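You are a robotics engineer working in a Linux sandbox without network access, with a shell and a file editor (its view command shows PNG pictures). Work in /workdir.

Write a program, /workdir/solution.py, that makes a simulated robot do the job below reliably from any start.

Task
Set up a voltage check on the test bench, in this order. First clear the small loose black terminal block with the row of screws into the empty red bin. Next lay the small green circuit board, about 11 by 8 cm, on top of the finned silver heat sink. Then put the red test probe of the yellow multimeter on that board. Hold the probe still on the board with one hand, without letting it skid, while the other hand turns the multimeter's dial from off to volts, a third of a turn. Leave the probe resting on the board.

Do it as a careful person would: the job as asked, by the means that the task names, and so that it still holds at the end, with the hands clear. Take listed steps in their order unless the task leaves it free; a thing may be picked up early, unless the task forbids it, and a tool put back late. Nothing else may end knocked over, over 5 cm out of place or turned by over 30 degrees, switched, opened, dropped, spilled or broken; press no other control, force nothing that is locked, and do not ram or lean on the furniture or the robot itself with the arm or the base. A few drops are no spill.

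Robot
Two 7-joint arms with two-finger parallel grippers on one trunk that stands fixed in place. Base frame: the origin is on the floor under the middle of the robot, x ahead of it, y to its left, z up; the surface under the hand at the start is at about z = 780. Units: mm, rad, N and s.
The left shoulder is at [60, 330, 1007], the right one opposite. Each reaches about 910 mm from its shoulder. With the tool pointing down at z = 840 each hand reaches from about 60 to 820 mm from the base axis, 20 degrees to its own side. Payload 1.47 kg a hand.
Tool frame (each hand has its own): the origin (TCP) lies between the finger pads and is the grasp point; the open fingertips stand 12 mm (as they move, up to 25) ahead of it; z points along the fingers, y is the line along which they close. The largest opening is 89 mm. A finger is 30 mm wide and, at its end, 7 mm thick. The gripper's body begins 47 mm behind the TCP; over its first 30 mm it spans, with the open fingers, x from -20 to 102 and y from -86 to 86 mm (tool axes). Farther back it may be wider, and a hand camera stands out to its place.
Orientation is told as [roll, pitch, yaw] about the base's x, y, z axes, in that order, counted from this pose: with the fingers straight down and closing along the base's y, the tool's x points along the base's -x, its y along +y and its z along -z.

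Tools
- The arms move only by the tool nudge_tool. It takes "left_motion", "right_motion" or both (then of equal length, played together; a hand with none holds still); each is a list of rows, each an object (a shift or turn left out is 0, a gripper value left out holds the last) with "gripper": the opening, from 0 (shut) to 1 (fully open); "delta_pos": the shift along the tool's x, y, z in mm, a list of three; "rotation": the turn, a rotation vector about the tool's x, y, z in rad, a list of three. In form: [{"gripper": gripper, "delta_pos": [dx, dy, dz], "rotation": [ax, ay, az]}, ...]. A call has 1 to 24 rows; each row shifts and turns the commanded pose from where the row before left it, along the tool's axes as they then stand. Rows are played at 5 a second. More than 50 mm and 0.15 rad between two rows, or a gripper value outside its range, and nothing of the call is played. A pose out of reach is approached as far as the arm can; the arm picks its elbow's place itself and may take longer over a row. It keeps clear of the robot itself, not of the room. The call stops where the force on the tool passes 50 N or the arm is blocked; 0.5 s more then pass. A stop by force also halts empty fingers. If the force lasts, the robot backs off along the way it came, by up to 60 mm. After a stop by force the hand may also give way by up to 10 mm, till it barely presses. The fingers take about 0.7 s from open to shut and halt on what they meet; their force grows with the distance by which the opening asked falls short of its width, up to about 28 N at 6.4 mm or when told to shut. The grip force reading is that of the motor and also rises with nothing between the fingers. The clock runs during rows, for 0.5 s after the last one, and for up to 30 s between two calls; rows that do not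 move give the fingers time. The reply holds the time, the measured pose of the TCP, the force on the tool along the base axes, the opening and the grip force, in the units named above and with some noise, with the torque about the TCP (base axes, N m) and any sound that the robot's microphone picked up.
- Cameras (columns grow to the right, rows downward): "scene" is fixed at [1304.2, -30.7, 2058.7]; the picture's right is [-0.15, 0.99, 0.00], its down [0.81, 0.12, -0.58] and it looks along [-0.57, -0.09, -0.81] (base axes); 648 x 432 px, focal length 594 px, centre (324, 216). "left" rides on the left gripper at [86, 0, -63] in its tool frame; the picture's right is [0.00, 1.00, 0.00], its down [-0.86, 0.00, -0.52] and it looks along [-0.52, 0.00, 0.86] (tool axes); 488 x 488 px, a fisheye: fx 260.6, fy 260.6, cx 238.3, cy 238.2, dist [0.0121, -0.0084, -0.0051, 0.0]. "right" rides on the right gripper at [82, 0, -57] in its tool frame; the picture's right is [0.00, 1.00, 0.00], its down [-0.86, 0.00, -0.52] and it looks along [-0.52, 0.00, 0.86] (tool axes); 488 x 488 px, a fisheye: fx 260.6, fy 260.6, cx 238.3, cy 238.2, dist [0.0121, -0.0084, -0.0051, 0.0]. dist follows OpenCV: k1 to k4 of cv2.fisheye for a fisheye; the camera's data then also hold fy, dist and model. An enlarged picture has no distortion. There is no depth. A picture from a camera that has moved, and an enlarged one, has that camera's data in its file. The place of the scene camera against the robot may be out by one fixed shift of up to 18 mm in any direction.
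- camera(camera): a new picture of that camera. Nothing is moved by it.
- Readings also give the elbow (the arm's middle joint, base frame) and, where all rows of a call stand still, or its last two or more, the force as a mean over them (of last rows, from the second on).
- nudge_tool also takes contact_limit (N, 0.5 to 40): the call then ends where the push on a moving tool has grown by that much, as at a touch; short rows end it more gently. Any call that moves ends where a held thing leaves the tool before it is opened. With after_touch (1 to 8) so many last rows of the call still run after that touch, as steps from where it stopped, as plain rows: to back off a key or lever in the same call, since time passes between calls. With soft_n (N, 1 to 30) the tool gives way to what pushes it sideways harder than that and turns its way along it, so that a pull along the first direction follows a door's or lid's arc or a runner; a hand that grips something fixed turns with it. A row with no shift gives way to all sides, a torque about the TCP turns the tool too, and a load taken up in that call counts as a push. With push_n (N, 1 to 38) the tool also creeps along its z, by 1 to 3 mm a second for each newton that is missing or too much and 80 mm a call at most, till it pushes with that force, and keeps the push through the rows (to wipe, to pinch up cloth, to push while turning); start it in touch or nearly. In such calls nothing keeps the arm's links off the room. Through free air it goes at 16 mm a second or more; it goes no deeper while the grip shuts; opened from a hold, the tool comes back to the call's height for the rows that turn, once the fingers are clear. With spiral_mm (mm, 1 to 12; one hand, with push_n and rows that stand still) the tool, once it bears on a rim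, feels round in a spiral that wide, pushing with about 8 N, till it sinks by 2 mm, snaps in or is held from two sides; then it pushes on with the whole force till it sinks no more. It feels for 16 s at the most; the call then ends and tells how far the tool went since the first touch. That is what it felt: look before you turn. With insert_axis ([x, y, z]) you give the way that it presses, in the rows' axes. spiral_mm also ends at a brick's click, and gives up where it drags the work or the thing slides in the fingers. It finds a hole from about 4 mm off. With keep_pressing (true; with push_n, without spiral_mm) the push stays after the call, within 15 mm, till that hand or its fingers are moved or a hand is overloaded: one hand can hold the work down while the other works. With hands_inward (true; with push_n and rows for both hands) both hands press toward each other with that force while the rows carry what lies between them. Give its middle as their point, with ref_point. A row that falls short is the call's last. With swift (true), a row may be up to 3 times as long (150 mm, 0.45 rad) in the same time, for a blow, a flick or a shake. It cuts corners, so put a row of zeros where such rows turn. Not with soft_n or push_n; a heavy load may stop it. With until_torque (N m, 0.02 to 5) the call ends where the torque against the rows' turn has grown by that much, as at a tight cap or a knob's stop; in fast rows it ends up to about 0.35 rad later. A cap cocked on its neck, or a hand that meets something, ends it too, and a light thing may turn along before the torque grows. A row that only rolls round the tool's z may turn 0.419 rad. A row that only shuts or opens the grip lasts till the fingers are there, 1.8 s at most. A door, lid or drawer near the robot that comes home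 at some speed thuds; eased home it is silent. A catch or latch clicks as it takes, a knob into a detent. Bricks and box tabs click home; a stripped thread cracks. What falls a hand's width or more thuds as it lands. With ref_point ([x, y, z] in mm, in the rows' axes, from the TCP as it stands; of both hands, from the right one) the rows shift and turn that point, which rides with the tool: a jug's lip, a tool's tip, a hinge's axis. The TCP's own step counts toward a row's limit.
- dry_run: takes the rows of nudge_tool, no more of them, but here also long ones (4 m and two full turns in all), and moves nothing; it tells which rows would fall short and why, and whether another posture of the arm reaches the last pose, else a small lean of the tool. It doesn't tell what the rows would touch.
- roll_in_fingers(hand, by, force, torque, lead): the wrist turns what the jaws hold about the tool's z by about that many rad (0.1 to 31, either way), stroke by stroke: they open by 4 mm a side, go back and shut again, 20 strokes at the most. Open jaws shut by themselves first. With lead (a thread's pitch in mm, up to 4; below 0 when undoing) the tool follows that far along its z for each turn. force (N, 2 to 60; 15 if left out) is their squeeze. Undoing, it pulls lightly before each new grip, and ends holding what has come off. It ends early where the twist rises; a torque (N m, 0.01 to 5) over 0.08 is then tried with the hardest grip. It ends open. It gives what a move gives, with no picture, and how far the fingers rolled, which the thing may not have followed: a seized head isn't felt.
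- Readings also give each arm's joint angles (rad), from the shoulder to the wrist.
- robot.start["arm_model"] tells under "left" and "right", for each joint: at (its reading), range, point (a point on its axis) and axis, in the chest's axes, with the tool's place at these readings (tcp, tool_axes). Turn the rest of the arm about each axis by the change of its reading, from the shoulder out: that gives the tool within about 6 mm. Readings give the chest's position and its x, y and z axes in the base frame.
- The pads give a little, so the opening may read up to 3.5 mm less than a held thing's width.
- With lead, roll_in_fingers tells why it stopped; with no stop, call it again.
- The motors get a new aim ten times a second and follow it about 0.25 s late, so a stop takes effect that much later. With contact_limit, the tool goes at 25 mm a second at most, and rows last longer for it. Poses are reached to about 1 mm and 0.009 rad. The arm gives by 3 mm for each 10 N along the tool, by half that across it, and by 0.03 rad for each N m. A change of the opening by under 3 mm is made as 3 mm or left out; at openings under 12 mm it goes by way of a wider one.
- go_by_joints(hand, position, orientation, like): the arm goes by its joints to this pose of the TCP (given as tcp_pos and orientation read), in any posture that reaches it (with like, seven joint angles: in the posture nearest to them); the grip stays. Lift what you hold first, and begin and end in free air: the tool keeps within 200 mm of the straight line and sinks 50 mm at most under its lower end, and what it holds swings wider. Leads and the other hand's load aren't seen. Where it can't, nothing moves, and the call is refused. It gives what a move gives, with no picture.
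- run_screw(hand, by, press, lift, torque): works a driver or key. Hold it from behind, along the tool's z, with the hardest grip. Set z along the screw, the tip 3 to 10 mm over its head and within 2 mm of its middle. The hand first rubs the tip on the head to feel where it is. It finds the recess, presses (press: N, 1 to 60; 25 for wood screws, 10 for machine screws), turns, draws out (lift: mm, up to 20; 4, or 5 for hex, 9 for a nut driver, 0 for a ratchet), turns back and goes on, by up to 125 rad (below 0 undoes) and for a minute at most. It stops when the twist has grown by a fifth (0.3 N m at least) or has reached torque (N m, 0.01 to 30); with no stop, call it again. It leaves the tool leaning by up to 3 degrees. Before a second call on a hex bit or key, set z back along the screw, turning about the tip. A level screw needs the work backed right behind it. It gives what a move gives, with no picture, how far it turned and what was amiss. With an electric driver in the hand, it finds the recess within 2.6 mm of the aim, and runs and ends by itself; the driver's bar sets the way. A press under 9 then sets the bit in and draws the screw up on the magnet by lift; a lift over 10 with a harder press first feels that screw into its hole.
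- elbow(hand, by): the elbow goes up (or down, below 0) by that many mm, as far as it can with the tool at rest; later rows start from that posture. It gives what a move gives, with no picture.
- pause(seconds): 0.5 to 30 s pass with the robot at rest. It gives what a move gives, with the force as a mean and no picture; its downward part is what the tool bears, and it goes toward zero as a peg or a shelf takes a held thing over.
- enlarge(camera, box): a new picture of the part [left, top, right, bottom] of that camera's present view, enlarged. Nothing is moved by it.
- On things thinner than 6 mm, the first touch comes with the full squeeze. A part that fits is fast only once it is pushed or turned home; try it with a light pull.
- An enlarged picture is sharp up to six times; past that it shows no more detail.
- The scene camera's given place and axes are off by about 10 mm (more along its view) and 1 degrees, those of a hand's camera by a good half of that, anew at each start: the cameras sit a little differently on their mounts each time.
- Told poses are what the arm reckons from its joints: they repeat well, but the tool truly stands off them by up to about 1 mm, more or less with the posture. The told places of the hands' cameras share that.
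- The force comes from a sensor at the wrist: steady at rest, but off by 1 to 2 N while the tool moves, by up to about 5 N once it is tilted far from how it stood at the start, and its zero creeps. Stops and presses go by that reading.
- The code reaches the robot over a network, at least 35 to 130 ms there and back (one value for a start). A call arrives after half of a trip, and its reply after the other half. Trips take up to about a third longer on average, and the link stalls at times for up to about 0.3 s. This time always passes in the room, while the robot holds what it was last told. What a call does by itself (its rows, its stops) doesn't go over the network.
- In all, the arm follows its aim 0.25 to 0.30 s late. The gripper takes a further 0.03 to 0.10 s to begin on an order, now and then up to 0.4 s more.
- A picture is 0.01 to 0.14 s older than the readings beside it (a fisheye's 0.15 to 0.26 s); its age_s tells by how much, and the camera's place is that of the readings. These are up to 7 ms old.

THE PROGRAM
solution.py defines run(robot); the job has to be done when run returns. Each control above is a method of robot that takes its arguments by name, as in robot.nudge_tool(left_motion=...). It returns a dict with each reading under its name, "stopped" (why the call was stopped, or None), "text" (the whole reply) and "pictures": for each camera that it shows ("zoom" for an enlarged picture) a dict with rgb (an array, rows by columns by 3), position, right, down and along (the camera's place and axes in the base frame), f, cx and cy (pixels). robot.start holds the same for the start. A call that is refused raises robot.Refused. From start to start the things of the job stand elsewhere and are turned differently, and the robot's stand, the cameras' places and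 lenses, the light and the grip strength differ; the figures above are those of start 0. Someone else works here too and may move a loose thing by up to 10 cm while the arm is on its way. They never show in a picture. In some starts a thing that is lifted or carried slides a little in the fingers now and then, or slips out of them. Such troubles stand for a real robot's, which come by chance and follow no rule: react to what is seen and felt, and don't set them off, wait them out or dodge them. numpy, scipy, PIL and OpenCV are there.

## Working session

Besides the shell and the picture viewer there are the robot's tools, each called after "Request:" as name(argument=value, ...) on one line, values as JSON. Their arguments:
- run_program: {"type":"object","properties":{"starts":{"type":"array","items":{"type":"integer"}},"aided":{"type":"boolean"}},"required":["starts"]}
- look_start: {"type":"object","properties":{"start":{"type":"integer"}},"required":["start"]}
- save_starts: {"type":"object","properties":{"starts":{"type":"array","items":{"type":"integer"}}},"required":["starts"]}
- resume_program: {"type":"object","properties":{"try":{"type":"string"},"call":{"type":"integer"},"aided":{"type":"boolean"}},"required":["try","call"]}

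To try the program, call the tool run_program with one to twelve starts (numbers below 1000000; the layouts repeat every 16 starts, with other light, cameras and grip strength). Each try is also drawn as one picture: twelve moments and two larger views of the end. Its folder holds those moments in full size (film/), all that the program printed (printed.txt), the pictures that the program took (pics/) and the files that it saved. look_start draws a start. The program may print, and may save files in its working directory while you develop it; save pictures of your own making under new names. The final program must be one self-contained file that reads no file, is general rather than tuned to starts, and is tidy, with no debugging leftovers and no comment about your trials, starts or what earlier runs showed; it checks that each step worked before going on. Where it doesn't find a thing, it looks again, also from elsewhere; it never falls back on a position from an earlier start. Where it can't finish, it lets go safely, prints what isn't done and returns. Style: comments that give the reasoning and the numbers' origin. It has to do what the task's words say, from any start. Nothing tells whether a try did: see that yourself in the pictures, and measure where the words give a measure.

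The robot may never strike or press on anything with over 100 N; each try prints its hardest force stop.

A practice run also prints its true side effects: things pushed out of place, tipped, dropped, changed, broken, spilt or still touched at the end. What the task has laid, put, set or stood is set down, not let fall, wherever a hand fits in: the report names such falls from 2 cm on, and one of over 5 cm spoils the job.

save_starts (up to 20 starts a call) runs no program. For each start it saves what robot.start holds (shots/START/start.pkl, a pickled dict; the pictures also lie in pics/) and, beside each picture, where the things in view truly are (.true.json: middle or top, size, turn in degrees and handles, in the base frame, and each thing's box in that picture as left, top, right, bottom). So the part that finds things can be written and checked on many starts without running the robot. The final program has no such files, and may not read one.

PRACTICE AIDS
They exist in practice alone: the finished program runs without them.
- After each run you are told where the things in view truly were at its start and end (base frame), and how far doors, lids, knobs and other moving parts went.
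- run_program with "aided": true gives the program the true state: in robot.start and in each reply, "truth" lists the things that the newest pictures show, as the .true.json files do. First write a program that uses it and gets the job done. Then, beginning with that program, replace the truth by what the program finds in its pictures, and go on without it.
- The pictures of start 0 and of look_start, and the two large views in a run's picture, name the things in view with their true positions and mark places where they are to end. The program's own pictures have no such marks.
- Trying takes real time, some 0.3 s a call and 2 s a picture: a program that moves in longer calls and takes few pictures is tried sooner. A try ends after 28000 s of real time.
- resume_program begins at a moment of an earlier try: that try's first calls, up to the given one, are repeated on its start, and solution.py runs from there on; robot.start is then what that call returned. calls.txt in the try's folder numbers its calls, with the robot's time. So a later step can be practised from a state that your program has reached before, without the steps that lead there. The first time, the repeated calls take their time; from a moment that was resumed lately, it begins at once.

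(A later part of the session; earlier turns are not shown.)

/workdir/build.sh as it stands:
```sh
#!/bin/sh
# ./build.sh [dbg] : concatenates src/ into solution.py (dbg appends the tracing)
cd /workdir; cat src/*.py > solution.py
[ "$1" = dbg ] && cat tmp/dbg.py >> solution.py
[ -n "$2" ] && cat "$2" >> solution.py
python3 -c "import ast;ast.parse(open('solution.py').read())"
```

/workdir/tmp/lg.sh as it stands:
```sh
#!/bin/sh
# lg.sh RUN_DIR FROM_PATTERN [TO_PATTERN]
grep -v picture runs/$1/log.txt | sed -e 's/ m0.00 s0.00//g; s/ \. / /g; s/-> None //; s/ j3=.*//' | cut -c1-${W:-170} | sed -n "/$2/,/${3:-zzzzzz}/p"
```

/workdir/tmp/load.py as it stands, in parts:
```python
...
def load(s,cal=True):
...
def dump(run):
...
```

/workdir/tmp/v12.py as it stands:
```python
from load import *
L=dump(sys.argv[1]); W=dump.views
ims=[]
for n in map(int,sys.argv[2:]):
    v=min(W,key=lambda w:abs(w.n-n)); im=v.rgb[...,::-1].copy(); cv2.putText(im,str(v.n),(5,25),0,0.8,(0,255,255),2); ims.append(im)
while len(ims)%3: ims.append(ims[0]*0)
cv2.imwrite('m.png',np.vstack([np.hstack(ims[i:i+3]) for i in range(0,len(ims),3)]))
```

```bash
cd /workdir; W=190 tmp/lg.sh 021_start126 'plan_move' 'plan_move \[probe'
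```

```text
 389.1 #24 plan_move [board [left right]] -> [P(16.0 right G(t0 l0 s-24 k0 o87) board(392,-142,816,-81)) True] 
 422.6 #35 fallen board(475,-138,780,-86 p2 r-2 m0.87 s1.00) TRUE [476, -139, 790] -86 cpu 6
 422.6 #35 find [board right] -> board(476,-139,780,-86 m0.85 s1.00) TRUE [476, -139, 790] -86
 422.6 #36 plan_move [board [right]] -> [P(16.5 right G(t0 l0 s-43 k0 o87) board(392,-142,816,-81)) True] 
 422.6 #36 best_drag [1.3 (476,-139,824.2,-86,0) .] [ 36. -18.   0.] cpu 0.4
 442.2 #38 feel [(476,-139,816.2,-86,0) 2] -> True right at (477,-139,824.1,-86,0) o0.0 F[ 0.1 -0.8  1.2]
 447.5 #41 drag_clear [right board] -> True 
 447.5 #42 plan_move [board [left right]] -> [P(0.6 right G(t0 l0 s0 k0 o89) board(392,-142,816,-81)) True] 
 465.8 #53 fallen board(512,-156,780,-86 p1 r-1 m0.89 s1.00) TRUE [513, -156, 790] -86 cpu 6
 465.8 #53 find [board right] -> board(513,-156,780,-86 m0.89 s1.00) TRUE [513, -156, 790] -86
 465.8 #54 plan_move [board [right]] -> [P(0.6 right G(t0 l0 s0 k0 o89) board(392,-142,816,-81)) True] 
 465.8 #54 drag_clear [right board] -> False 
 478.5 #56 confirm [board right] -> True board(512,-155,780,-86 m0.83 s1.00)
 482.6 #58 feel [(512,-155,801.1,-86,-0) 4] -> False right at (512,-155,801.8,-86,-0) o88.9 F[ 0.1 -0.7  0.3]
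 484.2 #59 set_fingers [0] right at (512,-155,802.1,-86,-0) o75.2 F[ 0.2 -0.5  0.5]
 485.4 #60 lift [right] 
 488.5 #62 confirm [sink right] -> True sink(391,-137,780,99 m0.39 s0.50)
 488.5 #62 aim [right sink board(392,-142,816,-81)] -> board(392,-142,816,-81) 
 494.4 #64 feel [(392,-142,829.1,-81,-0) 2] -> True right at (393,-143,838.7,-81,0) o75.2 F[ 0.2 -0.5  1.5]
 495.8 #65 set_fingers [88.8] right at (393,-143,838.7,-81,0) o88.9 F[ 0.  -0.3  0.9]
 498.4 #68 find [board right] -> board(393,-144,816,-81 m0.88 s1.00) TRUE [393, -144, 826] -81
 498.4 #69 plan_move [probe [left right]] -> [P(0.3 right G(t0 l0 s0 k0 o36) probe(391,-137,836,-75)) True] 
 503.2 #72 plan_move [probe [right]] -> [P(0.3 right G(t0 l0 s0 k0 o36) probe(391,-137,836,-75)) True] 
 503.2 #72 drag_clear [right probe] -> False 
 506.9 #74 confirm [probe right] -> True probe(386,27,780,-122 m0.78 s1.00)
 510.7 #76 feel [(386,27,807.8,-122,-0) 4] -> False right at (386,27,808.0,-122,-0) o35.7 F[ 0.  -0.7  0.2]
 512.3 #77 set_fingers [0] right at (386,27,808.0,-122,-0) o13.3 F[ 0.1 -0.8  0.2]
 513.5 #78 lift [right] 
 517.7 #80 confirm [board right] -> True board(393,-144,816,-82 m0.67 s0.87)
 517.7 #80 aim [right board probe(391,-137,836,-75)] -> probe(391,-137,836,-75) 
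 523.8 #82 feel [(391,-137,855.8,-75,-0) 2] -> True right at (391,-138,864.0,-75,-0) o12.9 F[-0.1 -1.   1. ]
 525.4 #83 set_fingers [36] right at (391,-138,864.0,-75,-0) o36.0 F[-0.2 -0.7  0.5]
 527.9 #86 find [probe right] -> probe(391,-137,836,-75 m0.86 s1.00) TRUE [394, -149, 843] -75
 530.5 #88 find [probe right] -> probe(391,-137,836,-75 m0.86 s1.00) TRUE [394, -149, 843] -75
 533.3 #90 confirm [probe right] -> True probe(392,-140,836,-75 m0.69 s1.00)
 537.0 #92 feel [(392,-140,863.8,-75,-0) 4] -> False right at (392,-140,863.2,-75,0) o36.0 F[ 0.2 -1.   0.4]
 538.6 #93 set_fingers [0] right at (392,-141,863.3,-75,-0) o12.9 F[ 0.  -1.1  0.4]
 542.2 #95 probe_is_held [] -> True 
 547.9 #97 find [multimeter left] -> multimeter(479,323,780,13 m0.66 s1.00) TRUE [478, 324, 800] -78
 547.9 #98 read_dial [] -> [dial(464,320,822,133) 120.0] 
 549.5 #99 probe_is_held [] -> True 
 551.4 #101 confirm [multimeter left] -> True multimeter(478,324,780,12 m0.62 s1.00)
 555.8 #103 feel [(463,321,849.9,-167,-0) 4] -> False left at (463,321,849.1,-167,-0) o60.9 F[ 0.  -0.2  0.1]
 557.1 #104 set_fingers [0] left at (463,321,849.3,-168,-0) o39.2 F[ 1.3 -0.5  0.4]
 562.3 #106 set_fingers [61] left at (463,321,849.5,72,-0) o61.2 F[ 0.3 -0.4  0.1]
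 566.9 #108 find [multimeter left] -> multimeter(477,323,780,12 m0.65 s1.00) TRUE [477, 323, 800] -79
 566.9 #109 read_dial [] -> [dial(463,320,822,13) 1.1] 
 568.5 #110 probe_is_held [] -> True 
 571.1 #112 set_fingers [36] right at (392,-141,863.2,-75,-0) o36.0 F[-0.2 -1.1  0.4]
 573.6 #115 find [probe right] -> probe(391,-138,836,-76 m0.86 s1.00) TRUE [394, -149, 843] -75
```

```bash
cd /workdir; ./build.sh dbg
```

```text
(no output)
```

Request:
run_program(starts=[127,128,129,130,131,132,133,134,135,136,137,138], aided=true)

```text
start 127: the program ran to its end; ended at 204 s after 107 calls; force stops 0; side effects: none; picture: runs/022_start127/film.png
truly, at the start (base frame, mm): terminal block middle [806.0, -494.0, 792.0], turned -132.0 degrees; red reject bin top [508.0, -536.0, 784.0], turned 124.0 degrees; control board middle [684.0, -317.0, 790.0], turned -15.0 degrees; heat sink middle [470.0, -293.0, 798.0], turned -94.0 degrees; test probe middle [466.0, -167.0, 787.0], turned -64.0 degrees; multimeter dial middle [513.0, 221.0, 833.0], turned to 0.0 degrees (shut 0.0, open 240.0); load bank handwheel middle [590.0, 83.0, 828.0], turned to 0.0 degrees (shut 0.0, open 180.0); multimeter middle [528.0, 224.0, 800.0], turned -78.0 degrees; test probe middle [564.0, -76.0, 787.0], turned -85.0 degrees; parts bin middle [508.0, -536.0, 817.0], turned 124.0 degrees
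truly, at the end (base frame, mm): terminal block middle [510.0, -540.0, 796.0], turned -146.0 degrees; red reject bin top [508.0, -536.0, 784.0], turned 124.0 degrees; control board middle [471.0, -294.0, 826.0], turned -4.0 degrees; heat sink middle [470.0, -293.0, 798.0], turned -94.0 degrees; test probe middle [470.0, -296.0, 843.0], turned -73.0 degrees; multimeter dial middle [513.0, 220.0, 833.0], turned to 118.7 degrees (shut 0.0, open 240.0); parts bin middle [508.0, -536.0, 817.0], turned 124.0 degrees; multimeter middle [528.0, 223.0, 800.0], turned -79.0 degrees; load bank handwheel middle [590.0, 83.0, 828.0], turned to 0.0 degrees (shut 0.0, open 180.0); bit case middle [730.0, 505.0, 794.0], turned -85.0 degrees; probe lead middle [417.0, 118.0, 693.0]
truly, parts that move: multimeter dial turns from 0 (shut) to 240 (open) degrees: 0 at the start, 0 to 118.8 on the way, 118.7 at the end; load bank handwheel turns from 0 (shut) to 180 (open) degrees: 0 at the start, 0 to 0 on the way, 0 at the end; bench breaker lever turns from 0 (shut) to 60 (open) degrees: 60 at the start, 60 to 60 on the way, 60 at the end
Done.
t=204 calls=107 pics=28 cpu=34

start 128: the program ran to its end; ended at 199 s after 108 calls; force stops 0; side effects: none; picture: runs/022_start128/film.png
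truly, at the start (base frame, mm): terminal block middle [778.0, -232.0, 792.0], turned 146.0 degrees; red reject bin top [507.0, -589.0, 784.0], turned 97.0 degrees; control board middle [620.0, -260.0, 790.0], turned 0.0 degrees; heat sink middle [504.0, -211.0, 798.0], turned -2.0 degrees; test probe middle [408.0, -184.0, 787.0], turned 103.0 degrees; multimeter dial middle [463.0, 220.0, 833.0], turned to 0.0 degrees (shut 0.0, open 240.0); load bank handwheel middle [540.0, 83.0, 828.0], turned to 0.0 degrees (shut 0.0, open 180.0); test probe middle [514.0, -76.0, 787.0], turned -85.0 degrees; multimeter middle [478.0, 224.0, 800.0], turned -78.0 degrees; bench breaker lever middle [650.0, 246.0, 877.0], turned to 60.0 degrees (shut 0.0, open 60.0); probe lead middle [367.0, 119.0, 693.0]; scope probe middle [618.0, -156.0, 787.0], turned -82.0 degrees; probe lead middle [357.0, 8.0, 666.0]
truly, at the end (base frame, mm): terminal block middle [508.0, -594.0, 796.0], turned 97.0 degrees; red reject bin top [507.0, -589.0, 784.0], turned 97.0 degrees; control board middle [505.0, -210.0, 826.0], turned 89.0 degrees; heat sink middle [504.0, -211.0, 798.0], turned -2.0 degrees; test probe middle [506.0, -217.0, 843.0], turned -54.0 degrees; multimeter dial middle [459.0, 218.0, 833.0], turned to 117.2 degrees (shut 0.0, open 240.0); parts bin middle [507.0, -589.0, 817.0], turned 97.0 degrees; bench breaker lever middle [650.0, 246.0, 877.0], turned to 60.0 degrees (shut 0.0, open 60.0); multimeter middle [474.0, 221.0, 800.0], turned -80.0 degrees; load bank handwheel middle [540.0, 83.0, 828.0], turned to 0.0 degrees (shut 0.0, open 180.0); bit case middle [680.0, 505.0, 794.0], turned -85.0 degrees; probe lead middle [368.0, 117.0, 691.0]
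truly, parts that move: multimeter dial turns from 0 (shut) to 240 (open) degrees: 0 at the start, 0 to 117.6 on the way, 117.2 at the end; load bank handwheel turns from 0 (shut) to 180 (open) degrees: 0 at the start, 0 to 0 on the way, 0 at the end; bench breaker lever turns from 0 (shut) to 60 (open) degrees: 60 at the start, 60 to 60 on the way, 60 at the end; meter box range dial turns from 0 (shut) to 240 (open) degrees: 0 at the start, 0 to 0 on the way, 0 at the end; meter box power switch turns from 0 (shut) to 60 (open) degrees: 60 at the start, 60 to 60 on the way, 60 at the end
Done.
t=199 calls=108 pics=28 cpu=35

start 129: the program ran to its end; ended at 199 s after 109 calls; force stops 0; side effects: none; picture: runs/022_start129/film.png
truly, at the start (base frame, mm): terminal block middle [846.0, -384.0, 792.0], turned 166.0 degrees; red reject bin top [552.0, -609.0, 784.0], turned -22.0 degrees; control board middle [670.0, -260.0, 790.0], turned 0.0 degrees; heat sink middle [475.0, -200.0, 798.0], turned -34.0 degrees; test probe middle [477.0, 15.0, 787.0], turned 86.0 degrees; multimeter dial middle [513.0, 220.0, 833.0], turned to 0.0 degrees (shut 0.0, open 240.0); load bank handwheel middle [590.0, 83.0, 828.0], turned to 0.0 degrees (shut 0.0, open 180.0); multimeter middle [528.0, 224.0, 800.0], turned -78.0 degrees; test probe middle [564.0, -76.0, 787.0], turned -85.0 degrees; probe lead middle [417.0, 118.0, 693.0]; bench breaker lever middle [700.0, 246.0, 877.0], turned to 60.0 degrees (shut 0.0, open 60.0)
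truly, at the end (base frame, mm): terminal block middle [553.0, -612.0, 796.0], turned 158.0 degrees; red reject bin top [552.0, -609.0, 784.0], turned -22.0 degrees; control board middle [476.0, -204.0, 826.0], turned 57.0 degrees; heat sink middle [475.0, -200.0, 798.0], turned -34.0 degrees; test probe middle [479.0, -212.0, 843.0], turned -66.0 degrees; multimeter dial middle [512.0, 219.0, 833.0], turned to 119.1 degrees (shut 0.0, open 240.0); multimeter middle [527.0, 222.0, 800.0], turned -79.0 degrees; parts bin middle [552.0, -609.0, 817.0], turned -22.0 degrees; bench breaker lever middle [700.0, 246.0, 877.0], turned to 60.0 degrees (shut 0.0, open 60.0); load bank handwheel middle [590.0, 83.0, 828.0], turned to 0.0 degrees (shut 0.0, open 180.0); bit case middle [730.0, 505.0, 794.0], turned -85.0 degrees; probe lead middle [417.0, 118.0, 693.0]
truly, parts that move: multimeter dial turns from 0 (shut) to 240 (open) degrees: 0 at the start, 0 to 119.2 on the way, 119.1 at the end; load bank handwheel turns from 0 (shut) to 180 (open) degrees: 0 at the start, 0 to 0 on the way, 0 at the end; bench breaker lever turns from 0 (shut) to 60 (open) degrees: 60 at the start, 60 to 60 on the way, 60 at the end; meter box power switch turns from 0 (shut) to 60 (open) degrees: 60 at the start, 60 to 60 on the way, 60 at the end
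Done.
t=199 calls=109 pics=28 cpu=34

start 130: the program ran to its end; ended at 328 s after 173 calls; force stops 0; side effects: reject bin was pushed out of place; picture: runs/022_start130/film.png
truly, at the start (base frame, mm): terminal block middle [782.0, -147.0, 792.0], turned 169.0 degrees; red reject bin top [529.0, -381.0, 784.0], turned 90.0 degrees; control board middle [670.0, -160.0, 790.0], turned 0.0 degrees; heat sink middle [550.0, -97.0, 798.0], turned 0.0 degrees; test probe middle [451.0, -150.0, 787.0], turned -123.0 degrees; multimeter dial middle [513.0, 320.0, 833.0], turned to 0.0 degrees (shut 0.0, open 240.0); parts bin middle [529.0, -381.0, 817.0], turned 90.0 degrees; test probe middle [564.0, 24.0, 787.0], turned -85.0 degrees; load bank handwheel middle [590.0, 183.0, 828.0], turned to 0.0 degrees (shut 0.0, open 180.0); scope probe middle [668.0, -56.0, 787.0], turned -82.0 degrees
truly, at the end (base frame, mm): terminal block middle [525.0, -408.0, 792.0], turned 88.0 degrees; red reject bin top [519.0, -526.0, 784.0], turned 88.0 degrees; control board middle [556.0, -94.0, 826.0], turned -88.0 degrees; heat sink middle [550.0, -97.0, 798.0], turned 0.0 degrees; test probe middle [552.0, -97.0, 843.0], turned -48.0 degrees; multimeter dial middle [512.0, 319.0, 833.0], turned to 119.2 degrees (shut 0.0, open 240.0); parts bin middle [519.0, -526.0, 817.0], turned 88.0 degrees; multimeter middle [527.0, 322.0, 800.0], turned -78.0 degrees; load bank handwheel middle [590.0, 183.0, 828.0], turned to 0.0 degrees (shut 0.0, open 180.0); probe lead middle [417.0, 218.0, 693.0]; test probe middle [564.0, 24.0, 787.0], turned -85.0 degrees
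truly, parts that move: multimeter dial turns from 0 (shut) to 240 (open) degrees: 0 at the start, 0 to 119.3 on the way, 119.2 at the end; load bank handwheel turns from 0 (shut) to 180 (open) degrees: 0 at the start, 0 to 0 on the way, 0 at the end; bench breaker lever turns from 0 (shut) to 60 (open) degrees: 60 at the start, 60 to 60 on the way, 60 at the end
Setback: something slipped from the right hand
Setback: the circuit board was moved
Done.
t=328 calls=173 pics=52 cpu=67

start 131: the program ran to its end; ended at 217 s after 110 calls; force stops 0; side effects: none; picture: runs/022_start131/film.png
truly, at the start (base frame, mm): terminal block middle [779.0, -365.0, 792.0], turned -11.0 degrees; red reject bin top [545.0, -496.0, 784.0], turned 70.0 degrees; control board middle [640.0, -217.0, 790.0], turned -2.0 degrees; heat sink middle [459.0, -196.0, 798.0], turned -105.0 degrees; test probe middle [686.0, 130.0, 787.0], turned 20.0 degrees; multimeter dial middle [463.0, 270.0, 833.0], turned to 0.0 degrees (shut 0.0, open 240.0); load bank handwheel middle [540.0, 133.0, 828.0], turned to 0.0 degrees (shut 0.0, open 180.0); multimeter middle [478.0, 274.0, 800.0], turned -78.0 degrees; test probe middle [514.0, -26.0, 787.0], turned -85.0 degrees; bench breaker lever middle [650.0, 296.0, 877.0], turned to 60.0 degrees (shut 0.0, open 60.0); parts bin middle [545.0, -496.0, 817.0], turned 70.0 degrees
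truly, at the end (base frame, mm): terminal block middle [549.0, -492.0, 796.0], turned 70.0 degrees; red reject bin top [545.0, -496.0, 784.0], turned 70.0 degrees; control board middle [458.0, -196.0, 826.0], turned -15.0 degrees; heat sink middle [459.0, -196.0, 798.0], turned -105.0 degrees; test probe middle [461.0, -204.0, 843.0], turned -65.0 degrees; multimeter dial middle [465.0, 270.0, 833.0], turned to 118.8 degrees (shut 0.0, open 240.0); parts bin middle [545.0, -496.0, 817.0], turned 70.0 degrees; bench breaker lever middle [650.0, 296.0, 877.0], turned to 60.0 degrees (shut 0.0, open 60.0); multimeter middle [479.0, 273.0, 800.0], turned -79.0 degrees; load bank handwheel middle [540.0, 133.0, 828.0], turned to 0.0 degrees (shut 0.0, open 180.0); bit case middle [680.0, 555.0, 794.0], turned -85.0 degrees; probe lead middle [366.0, 168.0, 693.0]
truly, parts that move: multimeter dial turns from 0 (shut) to 240 (open) degrees: 0 at the start, 0 to 118.9 on the way, 118.8 at the end; load bank handwheel turns from 0 (shut) to 180 (open) degrees: 0 at the start, 0 to 0 on the way, 0 at the end; bench breaker lever turns from 0 (shut) to 60 (open) degrees: 60 at the start, 60 to 60 on the way, 60 at the end; meter box range dial turns from 0 (shut) to 240 (open) degrees: 0 at the start, 0 to 0 on the way, 0 at the end; meter box power switch turns from 0 (shut) to 60 (open) degrees: 60 at the start, 60 to 60 on the way, 60 at the end
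Done.
t=216 calls=110 pics=28 cpu=36

start 132: the program ran to its end; ended at 272 s after 144 calls; force stops 0; side effects: none; picture: runs/022_start132/film.png
truly, at the start (base frame, mm): terminal block middle [782.0, -315.0, 792.0], turned -104.0 degrees; red reject bin top [538.0, -530.0, 784.0], turned 86.0 degrees; control board middle [620.0, -260.0, 790.0], turned 0.0 degrees; heat sink middle [440.0, -221.0, 798.0], turned 42.0 degrees; test probe middle [425.0, -81.0, 787.0], turned -76.0 degrees; multimeter dial middle [463.0, 220.0, 833.0], turned to 0.0 degrees (shut 0.0, open 240.0); load bank handwheel middle [540.0, 83.0, 828.0], turned to 0.0 degrees (shut 0.0, open 180.0); test probe middle [514.0, -76.0, 787.0], turned -85.0 degrees; parts bin middle [538.0, -530.0, 817.0], turned 86.0 degrees; scope probe middle [618.0, -156.0, 787.0], turned -82.0 degrees
truly, at the end (base frame, mm): terminal block middle [539.0, -533.0, 796.0], turned 176.0 degrees; red reject bin top [538.0, -530.0, 784.0], turned 86.0 degrees; control board middle [440.0, -220.0, 826.0], turned -48.0 degrees; heat sink middle [440.0, -221.0, 798.0], turned 42.0 degrees; test probe middle [441.0, -226.0, 843.0], turned -66.0 degrees; multimeter dial middle [464.0, 221.0, 833.0], turned to 118.3 degrees (shut 0.0, open 240.0); parts bin middle [538.0, -530.0, 817.0], turned 86.0 degrees; bench breaker lever middle [650.0, 246.0, 877.0], turned to 60.0 degrees (shut 0.0, open 60.0); multimeter middle [479.0, 224.0, 800.0], turned -79.0 degrees; load bank handwheel middle [540.0, 83.0, 828.0], turned to 0.0 degrees (shut 0.0, open 180.0); bit case middle [680.0, 505.0, 794.0], turned -85.0 degrees; probe lead middle [367.0, 118.0, 693.0]
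truly, parts that move: multimeter dial turns from 0 (shut) to 240 (open) degrees: 0 at the start, 0 to 118.5 on the way, 118.3 at the end; load bank handwheel turns from 0 (shut) to 180 (open) degrees: 0 at the start, 0 to 0 on the way, 0 at the end; bench breaker lever turns from 0 (shut) to 60 (open) degrees: 60 at the start, 60 to 60 on the way, 60 at the end; circuit breaker lever turns from 0 (shut) to 50 (open) degrees: -0 at the start, -0 to -0 on the way, -0 at the end
Setback: something slipped from the right hand
Done.
t=272 calls=144 pics=39 cpu=48

start 133: the program ran to its end; ended at 204 s after 107 calls; force stops 0; side effects: none; picture: runs/022_start133/film.png
truly, at the start (base frame, mm): terminal block middle [725.0, -166.0, 792.0], turned 49.0 degrees; red reject bin top [454.0, -438.0, 784.0], turned 127.0 degrees; control board middle [620.0, -210.0, 790.0], turned 0.0 degrees; heat sink middle [485.0, -189.0, 798.0], turned 36.0 degrees; test probe middle [390.0, 13.0, 787.0], turned -117.0 degrees; multimeter dial middle [463.0, 270.0, 833.0], turned to 0.0 degrees (shut 0.0, open 240.0); load bank handwheel middle [540.0, 133.0, 828.0], turned to 0.0 degrees (shut 0.0, open 180.0); multimeter middle [478.0, 274.0, 800.0], turned -78.0 degrees; test probe middle [514.0, -26.0, 787.0], turned -85.0 degrees; parts bin middle [454.0, -438.0, 817.0], turned 127.0 degrees; bench breaker lever middle [650.0, 296.0, 877.0], turned to 60.0 degrees (shut 0.0, open 60.0); probe lead middle [367.0, 169.0, 693.0]
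truly, at the end (base frame, mm): terminal block middle [458.0, -441.0, 796.0], turned 97.0 degrees; red reject bin top [454.0, -438.0, 784.0], turned 127.0 degrees; control board middle [485.0, -187.0, 826.0], turned -54.0 degrees; heat sink middle [485.0, -189.0, 798.0], turned 36.0 degrees; test probe middle [488.0, -193.0, 843.0], turned -61.0 degrees; multimeter dial middle [464.0, 272.0, 833.0], turned to 119.0 degrees (shut 0.0, open 240.0); parts bin middle [454.0, -438.0, 817.0], turned 127.0 degrees; multimeter middle [479.0, 275.0, 800.0], turned -79.0 degrees; load bank handwheel middle [540.0, 133.0, 828.0], turned to 0.0 degrees (shut 0.0, open 180.0); bit case middle [680.0, 555.0, 794.0], turned -85.0 degrees; probe lead middle [367.0, 168.0, 693.0]
truly, parts that move: multimeter dial turns from 0 (shut) to 240 (open) degrees: 0 at the start, 0 to 119 on the way, 119 at the end; load bank handwheel turns from 0 (shut) to 180 (open) degrees: 0 at the start, 0 to 0 on the way, 0 at the end; bench breaker lever turns from 0 (shut) to 60 (open) degrees: 60 at the start, 60 to 60 on the way, 60 at the end; meter box range dial turns from 0 (shut) to 240 (open) degrees: 0 at the start, 0 to 0 on the way, 0 at the end
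Done.
t=204 calls=107 pics=28 cpu=35

start 134: the program ran to its end; ended at 198 s after 106 calls; force stops 0; side effects: none; picture: runs/022_start134/film.png
truly, at the start (base frame, mm): terminal block middle [768.0, -433.0, 792.0], turned -123.0 degrees; red reject bin top [502.0, -472.0, 784.0], turned 133.0 degrees; control board middle [741.0, -173.0, 790.0], turned -178.0 degrees; heat sink middle [500.0, -147.0, 798.0], turned 0.0 degrees; test probe middle [394.0, -6.0, 787.0], turned -179.0 degrees; multimeter dial middle [463.0, 270.0, 833.0], turned to 0.0 degrees (shut 0.0, open 240.0); load bank handwheel middle [540.0, 133.0, 828.0], turned to 0.0 degrees (shut 0.0, open 180.0); multimeter middle [478.0, 274.0, 800.0], turned -78.0 degrees; test probe middle [514.0, -26.0, 787.0], turned -85.0 degrees; parts bin middle [502.0, -472.0, 817.0], turned 133.0 degrees; bench breaker lever middle [650.0, 296.0, 877.0], turned to 60.0 degrees (shut 0.0, open 60.0); probe lead middle [367.0, 169.0, 693.0]
truly, at the end (base frame, mm): terminal block middle [501.0, -469.0, 796.0], turned -137.0 degrees; red reject bin top [502.0, -472.0, 784.0], turned 133.0 degrees; control board middle [500.0, -150.0, 826.0], turned -90.0 degrees; heat sink middle [500.0, -147.0, 798.0], turned 0.0 degrees; test probe middle [504.0, -156.0, 843.0], turned -55.0 degrees; multimeter dial middle [463.0, 270.0, 833.0], turned to 119.3 degrees (shut 0.0, open 240.0); parts bin middle [502.0, -472.0, 817.0], turned 133.0 degrees; bench breaker lever middle [650.0, 296.0, 877.0], turned to 60.0 degrees (shut 0.0, open 60.0); multimeter middle [478.0, 273.0, 800.0], turned -78.0 degrees; load bank handwheel middle [540.0, 133.0, 828.0], turned to 0.0 degrees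 (shut 0.0, open 180.0); bit case middle [680.0, 555.0, 794.0], turned -85.0 degrees; probe lead middle [369.0, 168.0, 693.0]
truly, parts that move: multimeter dial turns from 0 (shut) to 240 (open) degrees: 0 at the start, 0 to 119.5 on the way, 119.3 at the end; load bank handwheel turns from 0 (shut) to 180 (open) degrees: 0 at the start, 0 to 0 on the way, 0 at the end; bench breaker lever turns from 0 (shut) to 60 (open) degrees: 60 at the start, 60 to 60 on the way, 60 at the end; meter box power switch turns from 0 (shut) to 60 (open) degrees: 60 at the start, 60 to 60 on the way, 60 at the end; meter box range dial turns from 0 (shut) to 240 (open) degrees: 0 at the start, 0 to 0 on the way, 0 at the end
Done.
t=198 calls=106 pics=28 cpu=35

start 135: the program ran to its end; ended at 229 s after 119 calls; force stops 0; side effects: none; picture: runs/022_start135/film.png
truly, at the start (base frame, mm): terminal block middle [572.0, -349.0, 792.0], turned 3.0 degrees; red reject bin top [456.0, -554.0, 784.0], turned 43.0 degrees; control board middle [620.0, -260.0, 790.0], turned 0.0 degrees; heat sink middle [439.0, -221.0, 798.0], turned 159.0 degrees; test probe middle [711.0, 79.0, 787.0], turned 34.0 degrees; multimeter dial middle [463.0, 220.0, 833.0], turned to 0.0 degrees (shut 0.0, open 240.0); load bank handwheel middle [540.0, 83.0, 828.0], turned to 0.0 degrees (shut 0.0, open 180.0); multimeter middle [478.0, 224.0, 800.0], turned -78.0 degrees; test probe middle [514.0, -76.0, 787.0], turned -85.0 degrees; bench breaker lever middle [650.0, 246.0, 877.0], turned to 60.0 degrees (shut 0.0, open 60.0)
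truly, at the end (base frame, mm): terminal block middle [453.0, -558.0, 796.0], turned 13.0 degrees; red reject bin top [456.0, -554.0, 784.0], turned 43.0 degrees; control board middle [439.0, -226.0, 826.0], turned 69.0 degrees; heat sink middle [439.0, -221.0, 798.0], turned 159.0 degrees; test probe middle [442.0, -234.0, 843.0], turned -66.0 degrees; multimeter dial middle [463.0, 219.0, 833.0], turned to 118.2 degrees (shut 0.0, open 240.0); parts bin middle [456.0, -554.0, 817.0], turned 43.0 degrees; bench breaker lever middle [650.0, 246.0, 877.0], turned to 60.0 degrees (shut 0.0, open 60.0); multimeter middle [478.0, 222.0, 800.0], turned -79.0 degrees; load bank handwheel middle [540.0, 83.0, 828.0], turned to 0.0 degrees (shut 0.0, open 180.0); bit case middle [680.0, 505.0, 794.0], turned -85.0 degrees; probe lead middle [367.0, 117.0, 693.0]
truly, parts that move: multimeter dial turns from 0 (shut) to 240 (open) degrees: 0 at the start, 0 to 118.5 on the way, 118.2 at the end; load bank handwheel turns from 0 (shut) to 180 (open) degrees: 0 at the start, 0 to 0 on the way, 0 at the end; bench breaker lever turns from 0 (shut) to 60 (open) degrees: 60 at the start, 60 to 60 on the way, 60 at the end
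Setback: the terminal block was moved
Done.
t=229 calls=119 pics=31 cpu=44

start 136: the program ran to its end; ended at 262 s after 131 calls; force stops 0; side effects: none; picture: runs/022_start136/film.png
truly, at the start (base frame, mm): terminal block middle [770.0, -223.0, 792.0], turned -177.0 degrees; red reject bin top [534.0, -514.0, 784.0], turned -82.0 degrees; control board middle [620.0, -210.0, 790.0], turned 0.0 degrees; heat sink middle [419.0, -185.0, 798.0], turned -43.0 degrees; test probe middle [635.0, 176.0, 787.0], turned 94.0 degrees; multimeter dial middle [463.0, 270.0, 833.0], turned to 0.0 degrees (shut 0.0, open 240.0); load bank handwheel middle [540.0, 133.0, 828.0], turned to 0.0 degrees (shut 0.0, open 180.0); test probe middle [514.0, -26.0, 787.0], turned -85.0 degrees; multimeter middle [478.0, 274.0, 800.0], turned -78.0 degrees; bench breaker lever middle [650.0, 296.0, 877.0], turned to 60.0 degrees (shut 0.0, open 60.0)
truly, at the end (base frame, mm): terminal block middle [533.0, -511.0, 796.0], turned 99.0 degrees; red reject bin top [534.0, -514.0, 784.0], turned -82.0 degrees; control board middle [419.0, -189.0, 826.0], turned 47.0 degrees; heat sink middle [419.0, -185.0, 798.0], turned -43.0 degrees; test probe middle [422.0, -197.0, 843.0], turned -71.0 degrees; multimeter dial middle [463.0, 270.0, 833.0], turned to 118.6 degrees (shut 0.0, open 240.0); bench breaker lever middle [650.0, 296.0, 877.0], turned to 60.0 degrees (shut 0.0, open 60.0); multimeter middle [478.0, 273.0, 800.0], turned -79.0 degrees; parts bin middle [534.0, -514.0, 817.0], turned -82.0 degrees; load bank handwheel middle [540.0, 133.0, 828.0], turned to 0.0 degrees (shut 0.0, open 180.0); bit case middle [680.0, 555.0, 794.0],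 turned -85.0 degrees; probe lead middle [368.0, 168.0, 693.0]; probe lead middle [358.0, 127.0, 698.0]
truly, parts that move: multimeter dial turns from 0 (shut) to 240 (open) degrees: 0 at the start, 0 to 118.8 on the way, 118.6 at the end; load bank handwheel turns from 0 (shut) to 180 (open) degrees: 0 at the start, 0 to 0 on the way, 0 at the end; bench breaker lever turns from 0 (shut) to 60 (open) degrees: 60 at the start, 60 to 60 on the way, 60 at the end; meter box range dial turns from 0 (shut) to 240 (open) degrees: 0 at the start, 0 to 0 on the way, 0 at the end; meter box power switch turns from 0 (shut) to 60 (open) degrees: 60 at the start, 60 to 60 on the way, 60 at the end
Setback: the red probe was moved
Done.
t=262 calls=131 pics=33 cpu=47

start 137: the program ran to its end; ended at 417 s after 217 calls; force stops 0; side effects: none; picture: runs/022_start137/film.png
truly, at the start (base frame, mm): terminal block middle [637.0, -252.0, 792.0], turned -39.0 degrees; red reject bin top [581.0, -441.0, 784.0], turned 5.0 degrees; control board middle [670.0, -160.0, 790.0], turned 0.0 degrees; heat sink middle [441.0, -65.0, 798.0], turned -168.0 degrees; test probe middle [457.0, 23.0, 787.0], turned -3.0 degrees; multimeter dial middle [513.0, 320.0, 833.0], turned to 0.0 degrees (shut 0.0, open 240.0); load bank handwheel middle [590.0, 183.0, 828.0], turned to 0.0 degrees (shut 0.0, open 180.0); test probe middle [564.0, 24.0, 787.0], turned -85.0 degrees
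truly, at the end (base frame, mm): terminal block middle [585.0, -443.0, 796.0], turned 5.0 degrees; red reject bin top [581.0, -441.0, 784.0], turned 5.0 degrees; control board middle [442.0, -67.0, 826.0], turned -78.0 degrees; heat sink middle [441.0, -65.0, 798.0], turned -168.0 degrees; test probe middle [442.0, -72.0, 843.0], turned -70.0 degrees; multimeter dial middle [515.0, 319.0, 833.0], turned to 119.0 degrees (shut 0.0, open 240.0); multimeter middle [530.0, 322.0, 800.0], turned -79.0 degrees; parts bin middle [581.0, -441.0, 817.0], turned 5.0 degrees; load bank handwheel middle [590.0, 183.0, 828.0], turned to 0.0 degrees (shut 0.0, open 180.0); probe lead middle [416.0, 219.0, 694.0]; test probe middle [564.0, 24.0, 787.0], turned -85.0 degrees
truly, parts that move: multimeter dial turns from 0 (shut) to 240 (open) degrees: 0 at the start, 0 to 119 on the way, 119 at the end; load bank handwheel turns from 0 (shut) to 180 (open) degrees: 0 at the start, 0 to 0 on the way, 0 at the end; bench breaker lever turns from 0 (shut) to 60 (open) degrees: 60 at the start, 60 to 60 on the way, 60 at the end
Setback: something slipped from the right hand
Setback: something slipped from the right hand
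Setback: something slipped from the right hand
Done.
t=417 calls=217 pics=61 cpu=83

start 138: the program ran to its end; ended at 239 s after 127 calls; force stops 0; side effects: none; picture: runs/022_start138/film.png
truly, at the start (base frame, mm): terminal block middle [784.0, -172.0, 792.0], turned -7.0 degrees; red reject bin top [552.0, -396.0, 784.0], turned -85.0 degrees; control board middle [620.0, -210.0, 790.0], turned 0.0 degrees; heat sink middle [499.0, -165.0, 798.0], turned -176.0 degrees; test probe middle [402.0, -184.0, 787.0], turned -49.0 degrees; multimeter dial middle [463.0, 270.0, 833.0], turned to 0.0 degrees (shut 0.0, open 240.0); load bank handwheel middle [540.0, 133.0, 828.0], turned to 0.0 degrees (shut 0.0, open 180.0); test probe middle [514.0, -26.0, 787.0], turned -85.0 degrees; bench breaker lever middle [650.0, 296.0, 877.0], turned to 60.0 degrees (shut 0.0, open 60.0); multimeter middle [478.0, 274.0, 800.0], turned -78.0 degrees; scope lead middle [803.0, 38.0, 919.0]; scope probe middle [618.0, -106.0, 787.0], turned -82.0 degrees; meter box power switch middle [894.0, 38.0, 1100.0], turned to 60.0 degrees (shut 0.0, open 60.0); hook-up wire middle [733.0, -21.0, 783.0]; sense lead middle [857.0, 108.0, 891.0]; probe lead middle [367.0, 169.0, 693.0]
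truly, at the end (base frame, mm): terminal block middle [552.0, -400.0, 796.0], turned -85.0 degrees; red reject bin top [552.0, -396.0, 784.0], turned -85.0 degrees; control board middle [500.0, -161.0, 826.0], turned -86.0 degrees; heat sink middle [499.0, -165.0, 798.0], turned -176.0 degrees; test probe middle [503.0, -166.0, 843.0], turned -56.0 degrees; multimeter dial middle [463.0, 270.0, 833.0], turned to 119.1 degrees (shut 0.0, open 240.0); bench breaker lever middle [650.0, 296.0, 877.0], turned to 60.0 degrees (shut 0.0, open 60.0); multimeter middle [478.0, 273.0, 800.0], turned -79.0 degrees; parts bin middle [552.0, -396.0, 817.0], turned -85.0 degrees; load bank handwheel middle [540.0, 133.0, 828.0], turned to 0.0 degrees (shut 0.0, open 180.0); bit case middle [680.0, 555.0, 794.0], turned -85.0 degrees; probe lead middle [366.0, 168.0, 693.0]
truly, parts that move: multimeter dial turns from 0 (shut) to 240 (open) degrees: 0 at the start, 0 to 119.2 on the way, 119.1 at the end; load bank handwheel turns from 0 (shut) to 180 (open) degrees: 0 at the start, 0 to 0 on the way, 0 at the end; bench breaker lever turns from 0 (shut) to 60 (open) degrees: 60 at the start, 60 to 60 on the way, 60 at the end; meter box power switch turns from 0 (shut) to 60 (open) degrees: 60 at the start, 60 to 60 on the way, 60 at the end
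Done.
t=239 calls=127 pics=32 cpu=38
```

```bash
cd /workdir; W=190 tmp/lg.sh 022_start130 'get_bear' 'plan_move \[probe'
```

```text
  39.8 #21 get_bearings [] block(783,-146,780,169 m0.41 s1.00) board(669,-160,780,-0 m0.64 s1.00) probe(457,-139,780,-122 m0.71 s1.00) bin(528,-385,780,0 m0.76 s1.00) sink(550,-97,780,90 m0.
  39.8 #22 plan_move [block [left right]] -> [P(1.3 right G(t0 l17 s12 k0 o49) block(528,-385,784,90)) True] 
  58.3 #24 find [block right] -> block(783,-148,780,169 m0.73 s1.00) TRUE [782, -147, 792] 169
  58.3 #25 plan_move [block [right]] -> [P(1.3 right G(t0 l17 s12 k0 o49) block(528,-385,784,90)) True] 
  58.3 #25 drag_clear [right block] -> False 
  63.6 #27 confirm [block right] -> True block(783,-148,780,169 m0.75 s1.00)
  68.2 #29 feel [(766,-145,811.9,169,17) 4] -> False right at (767,-144,811.9,169,17) o48.8 F[ 0.2  0.4 -0.1]
  69.8 #30 set_fingers [0] right at (767,-144,812.1,169,17) o29.9 F[ 0.3  0.2 -0.1]
  71.1 #31 lift [right] 
  75.3 #33 confirm [bin right] -> False bin(525,-378,780,-2 m0.40 s0.90)
  75.3 #34 find [bin right] -> bin(524,-407,780,-2 m0.62 s0.64) TRUE [523, -410, 784] 88
  77.8 #36 confirm [bin right] -> True bin(524,-407,780,-1 m0.47 s0.86)
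  77.8 #36 aim [right bin block(528,-385,784,90)] -> block(524,-407,784,88) 
  83.2 #38 feel [(525,-391,807.9,88,17) 2] -> True right at (526,-390,828.5,88,17) o29.9 F[ 0.2  0.6 -0.3]
  84.7 #39 set_fingers [49] right at (525,-390,828.6,88,17) o48.8 F[0.3 0.6 0. ]
  87.4 #42 find [block right] -> block(525,-409,780,88 m0.53 s1.00) TRUE [525, -408, 792] 88
  87.4 #43 plan_move [board [left right]] -> [P(1.0 right G(t180 l0 s0 k0 o89) board(550,-97,816,-90)) True] 
  92.6 #45 find [board right] -> board(671,-162,780,-1 m0.80 s1.00) TRUE [670, -160, 790] 0
  92.6 #46 plan_move [board [right]] -> [P(1.0 right G(t180 l0 s0 k0 o89) board(550,-97,816,-90)) True] 
  92.6 #46 drag_clear [right board] -> False 
  96.0 #48 confirm [board right] -> True board(672,-161,780,-0 m0.79 s1.00)
 100.4 #50 feel [(672,-161,801.1,180,-0) 4] -> False right at (672,-161,801.9,180,-0) o88.9 F[-0.3  0.4  0.1]
 101.8 #51 set_fingers [0] right at (672,-161,802.3,180,-0) o74.8 F[0.1 0.5 0.2]
 103.1 #52 lift [right] 
 104.9 #53 STOP stopped in row 5 (right hand): the held thing left the tool; the commanded pose is now the measured one
 104.9 #53 aim [right sink board(550,-97,816,-90)] !! something slipped from the right hand
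 107.0 #54 set_fingers [88.8] right at (651,-136,860.4,164,-0) o88.9 F[0.2 0.1 0. ]
 109.5 #57 plan_move [board [left right]] -> [P(2.0 right G(t180 l0 s34 k0 o89) board(550,-97,816,-90)) True] 
 126.9 #68 fallen board(670,-163,778,-1 p1 r-3 m0.88 s1.00) TRUE [670, -161, 790] 0 cpu 6
 126.9 #68 find [board right] -> board(671,-163,780,-1 m0.86 s1.00) TRUE [670, -161, 790] 0
 126.9 #69 plan_move [board [left right]] -> [P(1.0 right G(t180 l0 s0 k0 o89) board(550,-97,816,-90)) True] 
 152.0 #80 fallen board(669,-163,778,-1 p5 r-3 m0.80 s1.00) TRUE [670, -161, 790] 0 cpu 6
 152.0 #80 find [board right] -> board(671,-162,780,-1 m0.76 s1.00) TRUE [670, -161, 790] 0
 152.0 #81 plan_move [board [right]] -> [P(1.0 right G(t180 l0 s0 k0 o89) board(550,-97,816,-90)) True] 
 152.0 #81 drag_clear [right board] -> False 
 162.8 #83 confirm [board right] -> False board(670,-169,780,3 m0.01 s1.00)
 164.3 #85 plan_move [board [left right]] -> [P(1.0 right G(t180 l0 s0 k0 o89) board(550,-97,816,-90)) True] 
 181.0 #96 fallen board(669,-249,778,-1 p3 r-5 m0.86 s1.00) TRUE [670, -247, 790] 0 cpu 6
 181.0 #96 find [board right] -> board(671,-247,780,-1 m0.81 s1.00) TRUE [670, -247, 790] 0
 181.0 #97 plan_move [board [left right]] -> [P(1.3 right G(t180 l0 s-12 k0 o89) board(550,-97,816,-90)) True] 
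 205.9 #108 fallen board(669,-249,778,-1 p6 r-3 m0.80 s1.00) TRUE [670, -247, 790] 0 cpu 6
 205.9 #108 find [board right] -> board(669,-249,778,-1 p6 r-3 m0.80 s1.00) TRUE [670, -247, 790] 0
 205.9 #109 plan_move [board [right]] -> [P(1.1 right G(t180 l0 s0 k0 o89) board(550,-97,816,-90)) True] 
 205.9 #109 drag_clear [right board] -> False 
 216.5 #111 confirm [board right] -> True board(668,-249,778,-2 p6 r-3 m0.77 s1.00)
 220.9 #113 feel [(670,-248,798.7,178,-6,3) 4] -> False right at (670,-249,799.8,178,-6,3) o88.9 F[-0.3  0.6  0.4]
 222.4 #114 set_fingers [0] right at (671,-249,800.7,178,-6,3) o75.9 F[1.6 0.2 2.9]
 223.7 #115 lift [right] 
 227.7 #117 confirm [sink right] -> True sink(550,-93,780,90 m0.35 s0.43)
 227.7 #117 aim [right sink board(550,-97,816,-90)] -> board(550,-97,816,-90) 
 233.2 #119 feel [(550,-97,829.1,90,-0) 2] -> True right at (550,-98,842.8,90,0) o75.7 F[-0.2  0.2 -0.7]
 234.7 #120 set_fingers [88.8] right at (550,-98,843.8,90,-0) o88.9 F[0.1 0.5 0.2]
 237.4 #123 find [board right] -> board(550,-101,816,-91 m0.89 s1.00) TRUE [550, -98, 826] -90
 237.4 #124 plan_move [probe [left right]] -> [P(0.9 right G(t0 l0 s12 k0 o36) probe(546,-95,836,-55)) True] 
```

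View /workdir/runs/022_start130/film.png

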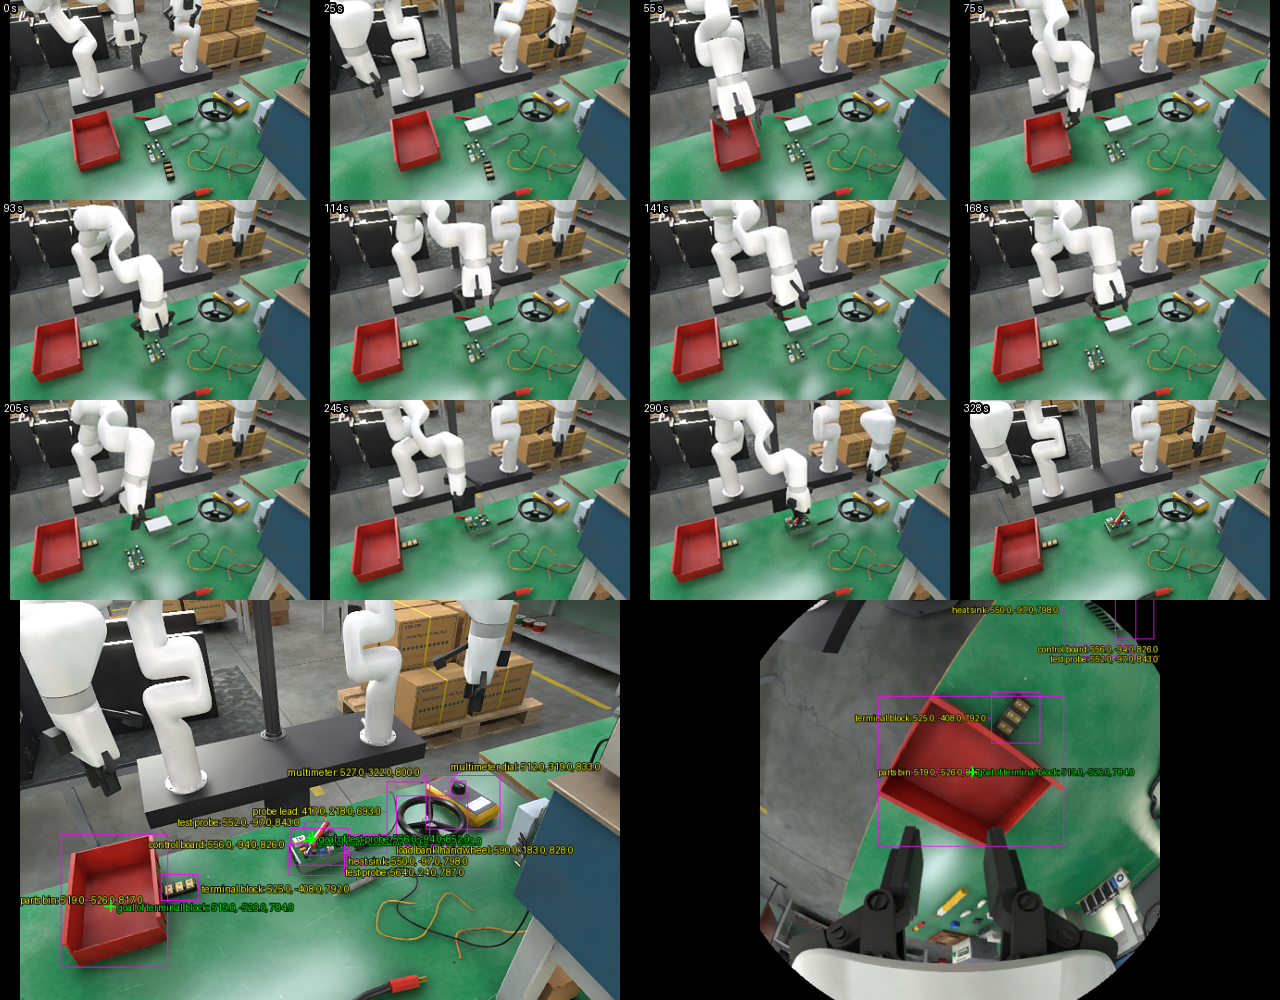

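```bash
cd /workdir/tmp; python3 v12.py 022_start130 27 33 34 36 42 45; python3 - <<'E'
from load import *
dump('022_start130')
for w in dump.views:
    if 25<w.n<46: print(w.n, w.tcp.round(), w.opening, w.load and w.load.foot.round(), w.T['terminal block'].get('centre'), w.T['terminal block']['yaw'], w.T['red reject bin'].get('top'))
E
```

```text
27 [ 766. -145.  861.] 48.8 None [782.0, -147.0, 792.0] 169.0 [529.0, -381.0, 784.0]
33 [ 527. -287.  918.] 30.4 [ 527. -303.  886.] [528.0, -300.0, 877.0] 90.0 [523.0, -410.0, 784.0]
34 [ 527. -287.  918.] 30.4 [ 527. -303.  886.] [528.0, -300.0, 877.0] 90.0 [523.0, -410.0, 784.0]
36 [ 528. -310.  917.] 30.4 [ 527. -327.  885.] [528.0, -324.0, 876.0] 88.0 [522.0, -434.0, 784.0]
42 [ 525. -391.  912.] 48.8 None [525.0, -408.0, 792.0] 88.0 [519.0, -526.0, 784.0]
45 [ 669. -160.  901.] 88.9 None [525.0, -408.0, 792.0] 88.0 [519.0, -526.0, 784.0]
```

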